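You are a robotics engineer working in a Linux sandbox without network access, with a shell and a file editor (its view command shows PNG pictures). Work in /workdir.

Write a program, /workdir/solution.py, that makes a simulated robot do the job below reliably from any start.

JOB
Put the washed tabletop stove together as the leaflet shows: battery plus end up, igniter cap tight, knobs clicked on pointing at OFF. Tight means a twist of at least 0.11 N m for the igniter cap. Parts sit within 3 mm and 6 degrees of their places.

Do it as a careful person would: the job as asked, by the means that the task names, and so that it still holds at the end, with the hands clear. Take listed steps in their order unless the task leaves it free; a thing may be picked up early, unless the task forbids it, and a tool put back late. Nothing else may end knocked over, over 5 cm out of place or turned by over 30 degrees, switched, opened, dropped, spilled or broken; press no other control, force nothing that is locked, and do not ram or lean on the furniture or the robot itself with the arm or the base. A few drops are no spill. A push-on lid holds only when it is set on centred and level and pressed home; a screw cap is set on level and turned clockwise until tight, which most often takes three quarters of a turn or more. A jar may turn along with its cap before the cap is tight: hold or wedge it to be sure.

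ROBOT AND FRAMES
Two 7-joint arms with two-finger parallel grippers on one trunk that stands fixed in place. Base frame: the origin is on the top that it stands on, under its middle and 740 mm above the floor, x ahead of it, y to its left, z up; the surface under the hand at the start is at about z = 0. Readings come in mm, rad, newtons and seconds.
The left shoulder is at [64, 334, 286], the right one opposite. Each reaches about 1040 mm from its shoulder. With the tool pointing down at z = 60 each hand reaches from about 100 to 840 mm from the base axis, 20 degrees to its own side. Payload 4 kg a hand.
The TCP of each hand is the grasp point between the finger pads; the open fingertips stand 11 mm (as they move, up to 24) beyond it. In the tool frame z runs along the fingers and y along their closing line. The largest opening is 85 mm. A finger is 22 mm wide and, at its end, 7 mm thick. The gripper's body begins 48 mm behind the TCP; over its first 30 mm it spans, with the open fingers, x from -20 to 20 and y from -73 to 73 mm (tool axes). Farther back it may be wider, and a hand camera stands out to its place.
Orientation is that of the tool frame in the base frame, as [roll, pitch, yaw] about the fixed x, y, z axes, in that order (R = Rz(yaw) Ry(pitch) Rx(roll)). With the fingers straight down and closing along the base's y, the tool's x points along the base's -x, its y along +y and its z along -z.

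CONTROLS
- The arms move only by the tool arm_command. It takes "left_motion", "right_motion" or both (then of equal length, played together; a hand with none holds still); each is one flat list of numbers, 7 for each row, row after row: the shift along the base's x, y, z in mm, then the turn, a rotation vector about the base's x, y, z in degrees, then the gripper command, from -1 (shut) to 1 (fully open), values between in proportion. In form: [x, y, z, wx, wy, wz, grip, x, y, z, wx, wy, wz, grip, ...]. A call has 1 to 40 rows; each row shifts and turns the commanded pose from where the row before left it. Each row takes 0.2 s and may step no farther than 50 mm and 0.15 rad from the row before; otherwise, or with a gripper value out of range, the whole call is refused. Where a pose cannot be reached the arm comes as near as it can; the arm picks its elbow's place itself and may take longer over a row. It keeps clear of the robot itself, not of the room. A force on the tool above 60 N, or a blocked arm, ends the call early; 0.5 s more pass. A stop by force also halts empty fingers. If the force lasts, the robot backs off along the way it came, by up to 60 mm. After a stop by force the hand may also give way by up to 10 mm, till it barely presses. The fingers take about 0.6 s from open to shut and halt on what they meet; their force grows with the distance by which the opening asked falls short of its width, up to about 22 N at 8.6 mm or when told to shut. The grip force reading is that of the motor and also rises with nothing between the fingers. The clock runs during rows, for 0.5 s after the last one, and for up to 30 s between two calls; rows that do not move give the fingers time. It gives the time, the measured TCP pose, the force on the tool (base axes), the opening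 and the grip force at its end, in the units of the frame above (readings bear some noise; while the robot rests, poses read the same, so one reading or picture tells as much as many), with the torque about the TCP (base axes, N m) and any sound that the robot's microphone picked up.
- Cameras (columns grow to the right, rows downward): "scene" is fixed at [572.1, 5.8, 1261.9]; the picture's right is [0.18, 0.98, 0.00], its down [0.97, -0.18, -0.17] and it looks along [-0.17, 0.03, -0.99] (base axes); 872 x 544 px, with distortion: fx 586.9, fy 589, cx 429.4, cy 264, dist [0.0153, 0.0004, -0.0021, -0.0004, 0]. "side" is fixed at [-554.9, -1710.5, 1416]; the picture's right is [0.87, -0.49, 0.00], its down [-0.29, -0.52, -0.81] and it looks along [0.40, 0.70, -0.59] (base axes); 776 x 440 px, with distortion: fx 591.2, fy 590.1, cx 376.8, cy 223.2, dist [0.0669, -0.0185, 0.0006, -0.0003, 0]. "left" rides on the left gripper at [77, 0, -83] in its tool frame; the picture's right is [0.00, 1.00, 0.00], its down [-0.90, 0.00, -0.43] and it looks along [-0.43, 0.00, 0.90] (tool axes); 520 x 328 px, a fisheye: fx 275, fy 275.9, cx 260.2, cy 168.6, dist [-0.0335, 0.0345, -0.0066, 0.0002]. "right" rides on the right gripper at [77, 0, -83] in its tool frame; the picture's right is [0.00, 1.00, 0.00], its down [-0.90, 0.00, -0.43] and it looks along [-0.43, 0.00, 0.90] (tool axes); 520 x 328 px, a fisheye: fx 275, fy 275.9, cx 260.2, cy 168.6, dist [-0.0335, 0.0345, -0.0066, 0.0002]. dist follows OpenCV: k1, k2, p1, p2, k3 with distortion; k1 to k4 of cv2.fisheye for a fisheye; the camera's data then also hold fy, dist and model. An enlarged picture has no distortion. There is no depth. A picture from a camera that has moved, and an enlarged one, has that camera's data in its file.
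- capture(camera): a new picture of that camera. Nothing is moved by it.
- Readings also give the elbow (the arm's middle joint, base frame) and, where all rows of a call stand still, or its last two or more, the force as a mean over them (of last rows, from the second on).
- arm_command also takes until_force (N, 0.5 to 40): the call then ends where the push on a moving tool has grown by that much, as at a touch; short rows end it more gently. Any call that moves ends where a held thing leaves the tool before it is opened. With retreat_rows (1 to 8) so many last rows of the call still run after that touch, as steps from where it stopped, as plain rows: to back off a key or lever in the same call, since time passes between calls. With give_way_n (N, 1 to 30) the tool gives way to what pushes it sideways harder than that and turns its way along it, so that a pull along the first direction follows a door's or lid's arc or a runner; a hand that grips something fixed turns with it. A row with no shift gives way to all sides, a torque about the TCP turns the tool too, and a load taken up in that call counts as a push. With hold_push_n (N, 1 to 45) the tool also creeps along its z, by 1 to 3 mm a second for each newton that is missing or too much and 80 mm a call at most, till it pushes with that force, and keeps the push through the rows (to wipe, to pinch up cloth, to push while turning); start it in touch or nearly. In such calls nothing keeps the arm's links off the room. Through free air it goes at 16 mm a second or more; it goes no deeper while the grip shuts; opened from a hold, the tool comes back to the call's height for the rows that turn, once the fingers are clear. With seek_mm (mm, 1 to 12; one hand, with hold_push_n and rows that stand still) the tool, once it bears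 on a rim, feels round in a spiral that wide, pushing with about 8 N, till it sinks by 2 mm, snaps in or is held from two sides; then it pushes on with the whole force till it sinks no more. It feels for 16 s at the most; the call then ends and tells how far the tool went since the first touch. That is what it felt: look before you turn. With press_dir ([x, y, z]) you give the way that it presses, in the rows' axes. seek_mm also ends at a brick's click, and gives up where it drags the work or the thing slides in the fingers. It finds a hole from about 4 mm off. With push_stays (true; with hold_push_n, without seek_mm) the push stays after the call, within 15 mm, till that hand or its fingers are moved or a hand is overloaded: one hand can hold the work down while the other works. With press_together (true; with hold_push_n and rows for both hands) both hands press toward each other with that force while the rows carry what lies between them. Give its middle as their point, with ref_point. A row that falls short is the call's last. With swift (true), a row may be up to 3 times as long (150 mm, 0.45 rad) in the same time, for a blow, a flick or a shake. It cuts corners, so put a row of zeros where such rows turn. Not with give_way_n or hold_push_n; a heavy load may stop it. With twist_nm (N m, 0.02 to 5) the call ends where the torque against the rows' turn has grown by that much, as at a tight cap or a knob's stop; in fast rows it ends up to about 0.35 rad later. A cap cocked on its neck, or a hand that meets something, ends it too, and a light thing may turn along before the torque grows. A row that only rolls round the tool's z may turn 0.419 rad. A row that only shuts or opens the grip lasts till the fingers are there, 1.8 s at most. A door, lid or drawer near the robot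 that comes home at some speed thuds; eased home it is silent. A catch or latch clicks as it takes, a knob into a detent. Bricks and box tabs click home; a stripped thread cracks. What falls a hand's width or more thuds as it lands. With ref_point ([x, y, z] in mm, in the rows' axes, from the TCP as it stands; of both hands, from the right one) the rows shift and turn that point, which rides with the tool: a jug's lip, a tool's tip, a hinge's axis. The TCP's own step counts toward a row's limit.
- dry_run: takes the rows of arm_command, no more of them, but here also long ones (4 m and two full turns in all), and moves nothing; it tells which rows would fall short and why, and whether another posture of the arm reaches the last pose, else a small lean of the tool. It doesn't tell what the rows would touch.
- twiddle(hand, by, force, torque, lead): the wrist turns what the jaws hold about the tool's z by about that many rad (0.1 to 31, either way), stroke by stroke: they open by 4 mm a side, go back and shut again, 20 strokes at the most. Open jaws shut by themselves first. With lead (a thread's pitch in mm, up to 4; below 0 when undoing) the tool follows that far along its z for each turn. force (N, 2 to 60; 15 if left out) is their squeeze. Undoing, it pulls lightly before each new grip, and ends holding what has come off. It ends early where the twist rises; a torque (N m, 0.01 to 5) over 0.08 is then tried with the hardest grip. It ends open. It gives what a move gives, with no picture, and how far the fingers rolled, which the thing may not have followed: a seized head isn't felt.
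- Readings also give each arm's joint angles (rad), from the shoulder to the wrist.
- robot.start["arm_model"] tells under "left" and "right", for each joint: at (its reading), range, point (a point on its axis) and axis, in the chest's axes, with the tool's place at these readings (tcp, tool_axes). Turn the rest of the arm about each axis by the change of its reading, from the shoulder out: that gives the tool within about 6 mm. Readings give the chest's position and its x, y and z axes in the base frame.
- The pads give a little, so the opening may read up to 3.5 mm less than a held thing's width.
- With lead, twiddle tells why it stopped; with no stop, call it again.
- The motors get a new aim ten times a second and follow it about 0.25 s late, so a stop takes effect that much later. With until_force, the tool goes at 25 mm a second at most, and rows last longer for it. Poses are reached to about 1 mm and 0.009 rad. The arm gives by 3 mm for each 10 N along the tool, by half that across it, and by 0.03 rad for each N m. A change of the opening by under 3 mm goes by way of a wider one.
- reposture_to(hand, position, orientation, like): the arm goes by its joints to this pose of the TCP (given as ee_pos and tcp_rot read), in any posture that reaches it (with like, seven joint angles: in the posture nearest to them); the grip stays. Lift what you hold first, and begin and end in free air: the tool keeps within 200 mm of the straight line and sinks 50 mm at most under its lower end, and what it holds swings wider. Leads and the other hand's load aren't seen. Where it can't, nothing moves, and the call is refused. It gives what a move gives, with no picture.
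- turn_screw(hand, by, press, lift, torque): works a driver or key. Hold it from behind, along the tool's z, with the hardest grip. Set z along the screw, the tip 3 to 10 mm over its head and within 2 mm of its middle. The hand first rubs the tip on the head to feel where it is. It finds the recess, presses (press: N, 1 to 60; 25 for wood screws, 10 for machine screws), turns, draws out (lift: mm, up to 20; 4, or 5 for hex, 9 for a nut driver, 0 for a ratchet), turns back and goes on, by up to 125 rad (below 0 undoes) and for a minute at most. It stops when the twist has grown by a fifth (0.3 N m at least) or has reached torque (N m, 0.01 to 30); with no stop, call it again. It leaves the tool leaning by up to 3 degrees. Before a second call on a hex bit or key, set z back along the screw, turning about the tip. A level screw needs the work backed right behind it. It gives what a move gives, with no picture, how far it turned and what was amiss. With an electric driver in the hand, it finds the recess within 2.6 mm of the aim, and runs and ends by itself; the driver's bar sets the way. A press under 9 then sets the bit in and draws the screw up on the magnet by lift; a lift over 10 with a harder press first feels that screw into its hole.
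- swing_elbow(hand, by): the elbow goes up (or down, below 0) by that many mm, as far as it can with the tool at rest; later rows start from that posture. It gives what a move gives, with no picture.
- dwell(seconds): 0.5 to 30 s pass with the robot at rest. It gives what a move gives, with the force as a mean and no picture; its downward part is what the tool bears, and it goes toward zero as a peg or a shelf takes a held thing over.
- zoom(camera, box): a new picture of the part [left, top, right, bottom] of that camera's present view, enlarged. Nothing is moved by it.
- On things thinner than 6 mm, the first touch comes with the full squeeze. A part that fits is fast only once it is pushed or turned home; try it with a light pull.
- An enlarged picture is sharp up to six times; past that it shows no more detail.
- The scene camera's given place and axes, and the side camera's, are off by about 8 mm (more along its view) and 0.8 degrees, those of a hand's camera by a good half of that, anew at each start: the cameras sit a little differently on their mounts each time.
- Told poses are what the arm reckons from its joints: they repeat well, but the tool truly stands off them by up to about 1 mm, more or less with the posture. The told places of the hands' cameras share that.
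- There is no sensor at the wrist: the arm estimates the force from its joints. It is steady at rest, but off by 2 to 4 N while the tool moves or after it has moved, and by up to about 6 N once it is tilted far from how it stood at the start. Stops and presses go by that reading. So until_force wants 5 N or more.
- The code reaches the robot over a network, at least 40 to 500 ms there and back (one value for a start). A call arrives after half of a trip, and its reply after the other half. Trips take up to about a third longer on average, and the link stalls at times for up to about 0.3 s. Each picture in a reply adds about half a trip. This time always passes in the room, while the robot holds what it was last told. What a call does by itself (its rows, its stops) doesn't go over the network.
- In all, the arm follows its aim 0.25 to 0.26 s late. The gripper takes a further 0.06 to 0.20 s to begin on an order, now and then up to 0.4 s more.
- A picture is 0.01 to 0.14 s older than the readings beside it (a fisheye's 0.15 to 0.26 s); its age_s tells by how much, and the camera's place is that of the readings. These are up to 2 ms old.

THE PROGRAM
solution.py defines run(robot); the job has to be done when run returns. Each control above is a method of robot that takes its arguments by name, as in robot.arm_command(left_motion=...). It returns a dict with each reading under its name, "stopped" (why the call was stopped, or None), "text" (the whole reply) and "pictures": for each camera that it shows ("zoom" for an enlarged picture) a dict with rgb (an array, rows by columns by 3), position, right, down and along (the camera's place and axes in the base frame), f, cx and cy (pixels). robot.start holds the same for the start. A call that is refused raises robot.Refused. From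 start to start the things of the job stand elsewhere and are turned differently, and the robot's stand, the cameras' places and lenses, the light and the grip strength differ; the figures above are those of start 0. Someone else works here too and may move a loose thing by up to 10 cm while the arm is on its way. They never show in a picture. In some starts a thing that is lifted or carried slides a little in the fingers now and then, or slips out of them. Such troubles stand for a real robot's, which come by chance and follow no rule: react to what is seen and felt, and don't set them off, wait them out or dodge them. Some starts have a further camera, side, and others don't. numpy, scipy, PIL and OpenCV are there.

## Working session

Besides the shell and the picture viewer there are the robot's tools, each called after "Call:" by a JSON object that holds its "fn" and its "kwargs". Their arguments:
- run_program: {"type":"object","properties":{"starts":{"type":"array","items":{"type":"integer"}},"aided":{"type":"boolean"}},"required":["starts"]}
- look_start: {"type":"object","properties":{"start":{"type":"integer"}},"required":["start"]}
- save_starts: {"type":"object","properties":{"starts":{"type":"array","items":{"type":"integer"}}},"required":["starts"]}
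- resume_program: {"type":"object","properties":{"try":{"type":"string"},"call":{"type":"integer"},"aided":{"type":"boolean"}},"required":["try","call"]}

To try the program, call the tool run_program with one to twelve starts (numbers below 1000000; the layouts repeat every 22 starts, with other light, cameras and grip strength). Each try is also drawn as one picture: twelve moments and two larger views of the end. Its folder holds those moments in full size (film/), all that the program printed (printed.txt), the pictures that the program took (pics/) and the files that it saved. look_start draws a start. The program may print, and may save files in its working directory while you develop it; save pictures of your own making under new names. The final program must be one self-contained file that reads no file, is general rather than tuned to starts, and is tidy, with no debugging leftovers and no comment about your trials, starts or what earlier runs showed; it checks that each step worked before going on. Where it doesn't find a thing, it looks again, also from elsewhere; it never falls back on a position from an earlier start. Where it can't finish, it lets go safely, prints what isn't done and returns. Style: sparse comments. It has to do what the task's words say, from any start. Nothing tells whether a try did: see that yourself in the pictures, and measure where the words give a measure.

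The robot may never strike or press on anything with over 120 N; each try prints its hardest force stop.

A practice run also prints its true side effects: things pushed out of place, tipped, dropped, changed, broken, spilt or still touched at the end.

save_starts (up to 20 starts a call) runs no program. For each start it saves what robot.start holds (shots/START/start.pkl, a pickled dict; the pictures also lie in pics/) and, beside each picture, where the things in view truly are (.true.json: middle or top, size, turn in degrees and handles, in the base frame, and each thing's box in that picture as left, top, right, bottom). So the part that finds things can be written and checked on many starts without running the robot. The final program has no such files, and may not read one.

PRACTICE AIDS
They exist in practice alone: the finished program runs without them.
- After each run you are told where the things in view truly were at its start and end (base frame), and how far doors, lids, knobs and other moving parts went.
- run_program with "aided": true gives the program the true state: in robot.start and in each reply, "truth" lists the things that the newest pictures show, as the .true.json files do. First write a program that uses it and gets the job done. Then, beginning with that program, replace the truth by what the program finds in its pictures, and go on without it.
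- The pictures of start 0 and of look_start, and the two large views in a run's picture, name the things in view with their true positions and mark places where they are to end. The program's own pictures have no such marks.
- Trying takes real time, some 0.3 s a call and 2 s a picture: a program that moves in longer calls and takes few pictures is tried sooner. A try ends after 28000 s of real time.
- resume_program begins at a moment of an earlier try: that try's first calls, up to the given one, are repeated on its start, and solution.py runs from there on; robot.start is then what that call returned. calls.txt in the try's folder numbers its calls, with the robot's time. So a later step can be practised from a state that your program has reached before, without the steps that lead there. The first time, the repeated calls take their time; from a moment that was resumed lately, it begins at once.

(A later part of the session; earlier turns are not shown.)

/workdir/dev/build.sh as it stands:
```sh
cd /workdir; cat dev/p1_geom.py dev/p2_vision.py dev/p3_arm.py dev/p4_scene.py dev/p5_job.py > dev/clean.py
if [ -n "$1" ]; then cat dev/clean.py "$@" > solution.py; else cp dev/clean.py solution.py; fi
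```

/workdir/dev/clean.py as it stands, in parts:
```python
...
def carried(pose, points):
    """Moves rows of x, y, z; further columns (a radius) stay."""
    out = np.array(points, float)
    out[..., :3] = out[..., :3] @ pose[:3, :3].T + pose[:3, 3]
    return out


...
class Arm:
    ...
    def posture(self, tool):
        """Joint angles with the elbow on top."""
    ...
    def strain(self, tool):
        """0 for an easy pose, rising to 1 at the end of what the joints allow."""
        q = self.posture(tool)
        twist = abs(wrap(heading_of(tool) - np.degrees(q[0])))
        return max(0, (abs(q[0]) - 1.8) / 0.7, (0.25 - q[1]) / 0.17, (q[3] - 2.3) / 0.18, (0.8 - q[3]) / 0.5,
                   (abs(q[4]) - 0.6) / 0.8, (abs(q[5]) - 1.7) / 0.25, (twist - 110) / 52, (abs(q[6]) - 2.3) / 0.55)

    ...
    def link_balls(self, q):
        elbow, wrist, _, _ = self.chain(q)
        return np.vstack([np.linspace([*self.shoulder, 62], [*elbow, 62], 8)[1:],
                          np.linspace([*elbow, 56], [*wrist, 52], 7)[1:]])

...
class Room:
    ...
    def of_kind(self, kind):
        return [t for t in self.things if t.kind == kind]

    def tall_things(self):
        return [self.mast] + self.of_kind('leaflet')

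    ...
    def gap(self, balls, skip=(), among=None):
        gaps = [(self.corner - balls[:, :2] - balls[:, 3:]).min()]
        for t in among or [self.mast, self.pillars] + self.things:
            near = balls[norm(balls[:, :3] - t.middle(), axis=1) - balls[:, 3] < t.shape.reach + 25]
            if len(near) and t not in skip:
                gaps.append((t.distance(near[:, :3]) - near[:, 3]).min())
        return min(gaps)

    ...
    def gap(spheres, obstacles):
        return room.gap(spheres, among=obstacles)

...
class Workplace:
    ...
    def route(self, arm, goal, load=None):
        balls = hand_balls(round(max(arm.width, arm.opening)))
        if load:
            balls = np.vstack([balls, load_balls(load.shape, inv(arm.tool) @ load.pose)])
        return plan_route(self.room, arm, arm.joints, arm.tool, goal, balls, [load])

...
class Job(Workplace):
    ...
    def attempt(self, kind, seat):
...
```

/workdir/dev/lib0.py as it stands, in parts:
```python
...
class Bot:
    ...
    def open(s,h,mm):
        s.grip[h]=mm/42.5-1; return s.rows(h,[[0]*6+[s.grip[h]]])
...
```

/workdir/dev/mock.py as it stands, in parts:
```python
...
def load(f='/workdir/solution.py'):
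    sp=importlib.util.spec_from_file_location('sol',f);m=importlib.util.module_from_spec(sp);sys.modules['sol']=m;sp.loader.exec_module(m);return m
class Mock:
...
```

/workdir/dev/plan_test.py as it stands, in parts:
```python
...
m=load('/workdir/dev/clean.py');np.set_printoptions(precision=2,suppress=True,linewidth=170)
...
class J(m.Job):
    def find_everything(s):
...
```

View /workdir/pics/m.png

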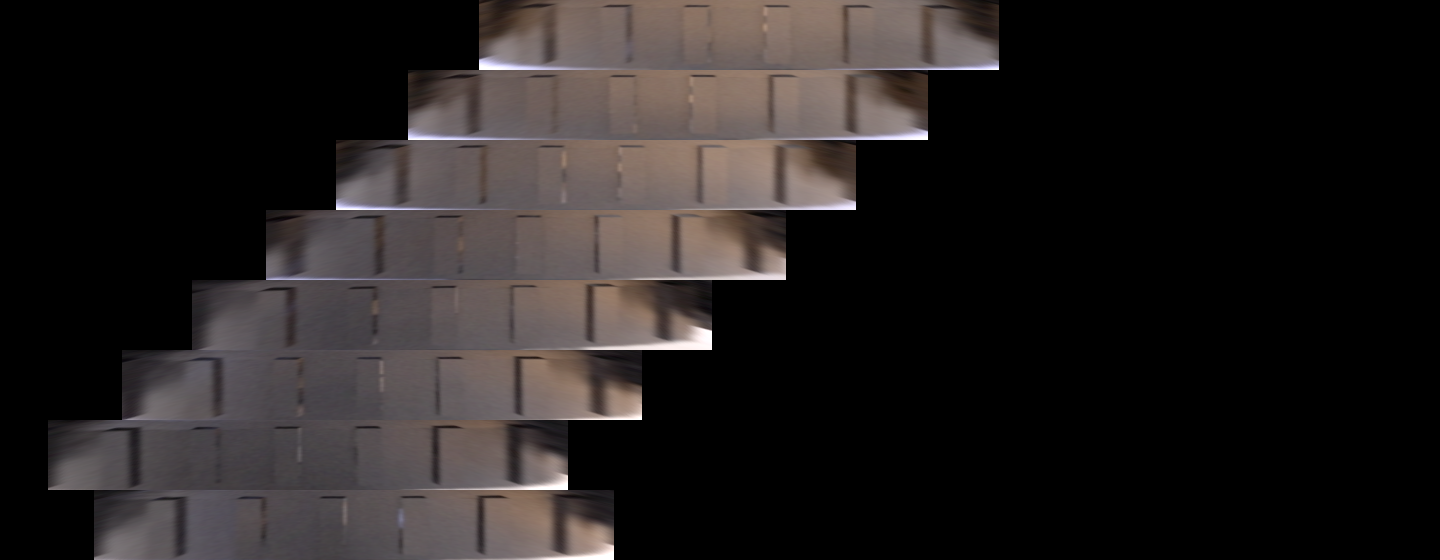

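```bash
cd /workdir; ls shots/*/pics/*side.png | wc -l; python3 - <<'EOF'
import cv2,glob,json,numpy as np
ims=[]
for f in sorted(glob.glob('/workdir/shots/*/pics/*side.png'),key=lambda f:int(f.split('/')[3]))[:12]:
    d=json.load(open(f[:-3]+'json'));R=np.array([d['right'],d['down'],d['along']]);im=cv2.imread(f)
    pr=lambda p:(lambda q:q[:2]/q[2]*d['f']+[d['cx'],d['cy']])(R@(np.array(p,float)-d['position']))
    u=pr([300,-300,100]);k=1.25;M=np.array([[k,0,290-k*u[0]],[0,k,190-k*u[1]]]);c=cv2.warpAffine(im,M,(580,360),flags=cv2.INTER_CUBIC)
    c=((c/255.)**.75*255).astype('u1');cv2.putText(c,f.split('/')[3],(3,14),0,.5,(0,255,255),1);ims.append(c)
while len(ims)%3: ims.append(0*ims[0])
cv2.imwrite('/workdir/pics/m.png',np.vstack([np.hstack(ims[i:i+3]) for i in range(0,len(ims),3)]))
EOF
```

```text
22
```

View /workdir/pics/m.png

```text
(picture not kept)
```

```bash
cd /workdir; bash dev/build.sh; cat > dev/d1.py <<'EOF'
import sys
N_=list(map(int,sys.argv[1:]));sys.argv=sys.argv[:1]
src=open('/workdir/dev/plan_test.py').read().split('for n in (map')[0]
exec(src)
def why(room,arm,q,poses,balls):
    fixed=room.tall_things();out=[]
    for tool in poses:
        q=arm.posture(tool)
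        out.append('%d,%d,%d s%.1f a%d h%d'%(*tool[:3,3],arm.strain(tool),room.gap(arm.link_balls(q),among=fixed),room.gap(m.carried(tool,balls),among=fixed+[room.pillars])))
    print('  ',' | '.join(out[::3]))
tr=J.travel
def travel(s,arm,goal,load=None):
    try: tr(s,arm,goal,load)
    except m.Trouble:
        print(arm.name,arm.tool[:3,3],arm.joints,goal[:3,3],arm.posture(goal),s.room.corner);o=m.rehearse;m.rehearse=why;s.route(arm,goal,load);m.rehearse=o;raise
J.travel=travel
for n in N_:
    r=Mock(m,n);j=J(r);j.n=n;j.log=[];j.held=None;j.find_everything()
    try:
        for kind,seat in m.STEPS:
            if not [t for t in j.room.of_kind(kind) if not t.fitted]: continue
            for _ in range(4):
                if j.attempt(kind,seat): break
    except m.Trouble as e: print(n,e)
EOF
python3 dev/d1.py 10 3 9
```

```text
left [-165.    719.71  200.  ] [ 1.49  0.6   0.96  1.66 -0.53  1.17  0.49] [217.  -58.   88.3] [-1.19  0.56  0.    1.91 -0.    0.68  0.02] [693.5  818.99]
   -131,736,197 s0.3 a30 h-13 | -26,768,188 s0.0 a-1 h-51 | 82,773,180 s0.0 a-6 h-58 | 189,752,172 s0.0 a14 h-34 | 287,706,163 s0.0 a60 h20 | 370,638,155 s0.0 a128 h95 | 434,552,146 s0.0 a207 h152 | 474,453,138 s0.0 a166 h79 | 489,348,138 s0.0 a151 h49 | 479,244,138 s0.0 a162 h60 | 443,145,134 s0.0 a197 h94 | 385,59,134 s0.0 a252 h148 | 308,-9,128 s0.0 a225 h181 | 216,-58,128 s0.0 a177 h104
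   -129,731,197 s0.3 a35 h-9 | -23,750,188 s0.0 a16 h-33 | 80,742,180 s0.0 a24 h-27 | 176,712,172 s0.0 a54 h6 | 260,662,163 s0.0 a104 h64 | 329,598,155 s0.0 a168 h136 | 382,521,146 s0.0 a245 h175 | 417,436,138 s0.0 a223 h118 | 434,346,130 s0.0 a206 h93 | 431,253,128 s0.0 a209 h96 | 408,162,134 s0.0 a233 h125 | 364,76,134 s0.0 a253 h166 | 299,1,128 s0.0 a223 h172 | 216,-58,128 s0.0 a177 h104
   -133,740,197 s0.3 a26 h-17 | -30,786,188 s0.0 a-19 h-70 | 84,805,180 s0.0 a-38 h-90 | 201,793,172 s0.0 a-26 h-74 | 313,750,163 s0.0 a16 h-23 | 410,678,155 s0.0 a88 h55 | 485,582,146 s0.0 a156 h115 | 519,509,165 s0.0 a121 h75 | 539,431,190 s0.0 a101 h37 | 542,311,190 s0.0 a98 h29 | 513,197,190 s0.0 a127 h57 | 488,145,152 s0.0 a153 h64 | 432,68,128 s0.0 a208 h105 | 347,-3,128 s0.0 a239 h175 | 250,-48,128 s0.0 a193 h132
   -128,726,197 s0.3 a40 h-3 | -22,729,189 s0.0 a37 h-12 | 73,707,180 s0.0 a59 h7 | 156,668,172 s0.0 a98 h49 | 223,617,164 s0.0 a149 h108 | 276,559,156 s0.1 a207 h174 | 317,496,148 s0.1 a270 h222 | 347,429,140 s0.0 a272 h179 | 367,358,134 s0.0 a269 h153 | 376,283,134 s0.0 a265 h146 | 371,203,134 s0.0 a262 h155 | 349,120,134 s0.0 a256 h180 | 307,38,134 s0.0 a233 h182 | 243,-35,128 s0.0 a192 h121
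   -137,744,197 s0.3 a22 h-21 | -38,806,189 s0.0 a-39 h-89 | 78,840,180 s0.0 a-73 h-125 | 205,842,172 s0.0 a-75 h-124 | 331,807,164 s0.0 a-40 h-81 | 444,737,156 s0.0 a29 h-3 | 492,689,154 s0.0 a77 h46 | 534,636,180 s0.0 a107 h68 | 566,577,218 s0.0 a74 h30 | 591,514,255 s0.0 a50 h2 | 608,426,280 s0.0 a32 h-17 | 602,294,280 s0.0 a39 h-12 | 577,210,254 s0.0 a63 h14 | 549,153,217 s0.0 a92 h45 | 500,86,177 s0.0 a141 h69 | 457,42,140 s0.0 a184 h90 | 358,-21,128 s0.0 a237 h166 | 252,-53,128 s0.0 a193 h135
10 the left arm finds no free way
left [-165.    719.71  200.  ] [ 2.06  0.44  0.06  1.66 -0.03  1.05  0.03] [ 154.   -242.     88.46] [-1.41  0.84  0.    1.29 -0.    1.01 -0.17] [693.5  822.99]
   -137,733,197 s0.3 a37 h-5 | -49,761,191 s0.0 a9 h-40 | 41,772,184 s0.0 a-1 h-53 | 131,764,178 s0.0 a6 h-45 | 218,740,171 s0.0 a30 h-17 | 299,699,165 s0.0 a71 h30 | 371,644,158 s0.0 a126 h92 | 433,576,151 s0.0 a194 h164 | 481,497,145 s0.0 a159 h96 | 515,408,190 s0.0 a126 h58 | 531,313,190 s0.0 a109 h38 | 530,214,190 s0.0 a110 h40 | 509,114,190 s0.0 a131 h61 | 468,17,129 s0.0 a173 h73 | 406,-71,129 s0.0 a231 h134 | 326,-149,99 s0.0 a201 h200 | 227,-211,92 s0.0 a157 h85
   -138,736,197 s0.3 a34 h-9 | -53,775,191 s0.0 a-4 h-54 | 39,797,184 s0.0 a-26 h-78 | 137,799,178 s0.0 a-28 h-79 | 234,780,171 s0.0 a-9 h-57 | 326,741,165 s0.0 a29 h-11 | 410,683,158 s0.0 a87 h53 | 482,608,151 s0.0 a159 h124 | 537,519,180 s0.0 a104 h60 | 573,418,230 s0.0 a67 h18 | 588,311,230 s0.0 a52 h1 | 581,202,230 s0.0 a60 h9 | 550,95,204 s0.0 a90 h35 | 508,11,177 s0.0 a133 h63 | 476,-35,140 s0.0 a165 h75 | 425,-93,105 s0.0 a215 h118 | 334,-165,99 s0.0 a198 h200 | 229,-218,92 s0.0 a156 h82
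   -135,729,197 s0.3 a41 h-1 | -47,745,191 s0.0 a25 h-23 | 38,743,184 s0.0 a27 h-24 | 119,726,178 s0.0 a44 h-7 | 194,696,172 s0.0 a74 h26 | 261,655,165 s0.0 a115 h73 | 319,605,159 s0.0 a165 h130 | 369,547,152 s0.0 a223 h192 | 410,482,146 s0.0 a230 h144 | 442,410,164 s0.0 a199 h109 | 463,332,164 s0.0 a178 h86 | 471,248,130 s0.0 a169 h61 | 465,159,164 s0.0 a175 h86 | 442,68,164 s0.0 a198 h111 | 400,-22,164 s0.0 a240 h151 | 338,-107,114 s0.0 a215 h195 | 255,-182,94 s0.0 a173 h125 | 154,-242,88 s0.0 a124 h8
   -140,739,197 s0.3 a31 h-12 | -56,790,191 s0.0 a-19 h-68 | 38,822,184 s0.0 a-51 h-103 | 142,833,178 s0.0 a-62 h-113 | 249,820,171 s0.0 a-49 h-97 | 354,783,165 s0.0 a-12 h-53 | 449,723,158 s0.0 a47 h13 | 531,641,174 s0.0 a110 h75 | 564,592,211 s0.0 a76 h37 | 593,541,249 s0.0 a48 h4 | 621,467,281 s0.0 a19 h-27 | 643,349,281 s0.0 a-2 h-53 | 638,229,281 s0.0 a2 h-49 | 607,112,281 s0.0 a33 h-15 | 573,39,256 s0.0 a68 h22 | 540,-11,218 s0.0 a101 h58 | 502,-58,181 s0.0 a139 h78 | 459,-101,143 s0.0 a182 h113 | 412,-139,106 s0.0 a217 h153 | 307,-199,97 s0.0 a183 h159 | 193,-235,90 s0.0 a140 h44
   -142,743,197 s0.3 a27 h-15 | -63,805,191 s0.0 a-34 h-83 | 32,850,184 s0.0 a-79 h-130 | 141,872,178 s0.0 a-101 h-153 | 258,869,172 s0.0 a-98 h-146 | 374,837,165 s0.0 a-66 h-108 | 482,778,159 s0.0 a-7 h-41 | 576,692,152 s0.0 a65 h30 | 627,623,181 s0.0 a14 h-25 | 657,566,218 s0.1 a-16 h-59 | 682,506,256 s0.4 a-41 h-87 | 703,421,281 s0.7 a-62 h-111 | 710,290,281 s0.8 a-68 h-120 | 686,161,281 s0.7 a-44 h-95 | 633,42,281 s0.6 a7 h-39 | 570,-45,268 s0.3 a70 h28 | 526,-91,231 s0.0 a114 h77 | 477,-131,193 s0.0 a164 h129 | 424,-165,156 s0.0 a215 h181 | 369,-193,118 s0.0 a197 h219 | 272,-226,94 s0.0 a167 h116 | 154,-242,88 s0.0 a124 h8
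3 the left arm finds no free way
left [-90.   589.81 170.  ] [ 1.12  0.41  1.27  2.17 -0.5   0.91  0.59] [  38.   -206.     88.46] [-1.61  0.76  0.    1.48  0.    0.91 -1.44] [693.5  706.99]
   -69,606,168 s0.3 a48 h5 | 0,645,162 s0.1 a9 h-38 | 82,666,157 s0.0 a-11 h-62 | 170,665,151 s0.0 a-10 h-62 | 260,641,145 s0.0 a13 h-37 | 343,592,140 s0.0 a62 h14 | 414,520,134 s0.0 a134 h90 | 466,429,129 s0.0 a175 h106 | 494,325,127 s0.0 a147 h49 | 494,212,127 s0.0 a146 h51 | 465,99,139 s0.0 a175 h79 | 429,27,164 s0.0 a211 h120 | 351,-67,164 s0.0 a229 h184 | 249,-143,164 s0.0 a180 h149 | 189,-170,127 s0.0 a155 h96 | 126,-191,92 s0.0 a127 h38 | 38,-206,88 s0.0 a72 h9
   -68,602,168 s0.4 a52 h9 | 1,628,162 s0.3 a26 h-21 | 76,638,157 s0.2 a16 h-34 | 152,629,151 s0.0 a25 h-26 | 226,604,146 s0.0 a50 h0 | 295,561,141 s0.0 a93 h44 | 354,502,135 s0.0 a152 h108 | 401,429,130 s0.0 a225 h152 | 432,343,129 s0.0 a209 h104 | 442,247,197 s0.0 a198 h131 | 430,147,197 s0.0 a211 h139 | 392,46,164 s0.0 a248 h151 | 327,-47,164 s0.0 a224 h204 | 237,-126,164 s0.0 a176 h156 | 163,-167,129 s0.0 a143 h81 | 102,-190,97 s0.0 a113 h27
   -72,609,168 s0.3 a45 h2 | -5,661,162 s0.0 a-6 h-54 | 79,694,157 s0.0 a-39 h-90 | 175,703,151 s0.0 a-48 h-100 | 276,684,146 s0.0 a-29 h-81 | 372,636,141 s0.0 a18 h-30 | 455,561,135 s0.0 a93 h49 | 507,480,143 s0.0 a133 h105 | 531,425,179 s0.0 a110 h79 | 550,347,204 s0.0 a91 h39 | 551,224,204 s0.0 a89 h40 | 519,102,190 s0.0 a121 h59 | 491,46,152 s0.0 a150 h62 | 456,-7,164 s0.0 a185 h96 | 364,-98,164 s0.0 a224 h172 | 272,-155,152 s0.0 a193 h154 | 211,-179,114 s0.0 a165 h98 | 125,-200,92 s0.0 a125 h30
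   -67,597,168 s0.4 a57 h14 | 2,609,162 s0.5 a45 h-2 | 71,605,157 s0.5 a49 h-1 | 134,588,152 s0.5 a66 h14 | 193,560,146 s0.5 a94 h43 | 244,522,141 s0.4 a132 h83 | 290,475,136 s0.3 a179 h134 | 328,419,131 s0.1 a235 h195 | 358,353,172 s0.4 a267 h185 | 377,278,197 s0.4 a264 h187 | 380,193,197 s0.1 a261 h184 | 363,101,197 s0.0 a256 h194 | 322,8,164 s0.0 a230 h210 | 254,-80,164 s0.0 a189 h168 | 193,-131,139 s0.0 a157 h128 | 120,-174,104 s0.0 a125 h49 | 38,-206,88 s0.0 a72 h9
   -74,613,168 s0.3 a41 h-1 | -11,678,162 s0.0 a-23 h-71 | 75,725,157 s0.0 a-70 h-121 | 180,746,152 s0.0 a-91 h-143 | 293,734,146 s0.0 a-79 h-131 | 404,688,141 s0.0 a-33 h-82 | 486,624,147 s0.0 a30 h-15 | 529,576,181 s0.0 a78 h35 | 564,520,218 s0.0 a77 h50 | 592,461,256 s0.0 a49 h19 | 615,374,281 s0.0 a25 h-5 | 621,307,281 s0.0 a19 h-13 | 619,238,281 s0.0 a22 h-11 | 605,171,281 s0.0 a35 h0 | 584,106,281 s0.0 a56 h17 | 553,44,243 s0.0 a87 h45 | 515,-12,206 s0.0 a126 h67 | 469,-63,168 s0.0 a172 h86 | 417,-107,131 s0.0 a224 h111 | 359,-144,130 s0.0 a211 h164 | 298,-173,129 s0.0 a191 h161 | 234,-193,99 s0.0 a165 h102 | 125,-209,92 s0.0 a123 h22
9 the left arm finds no free way
```

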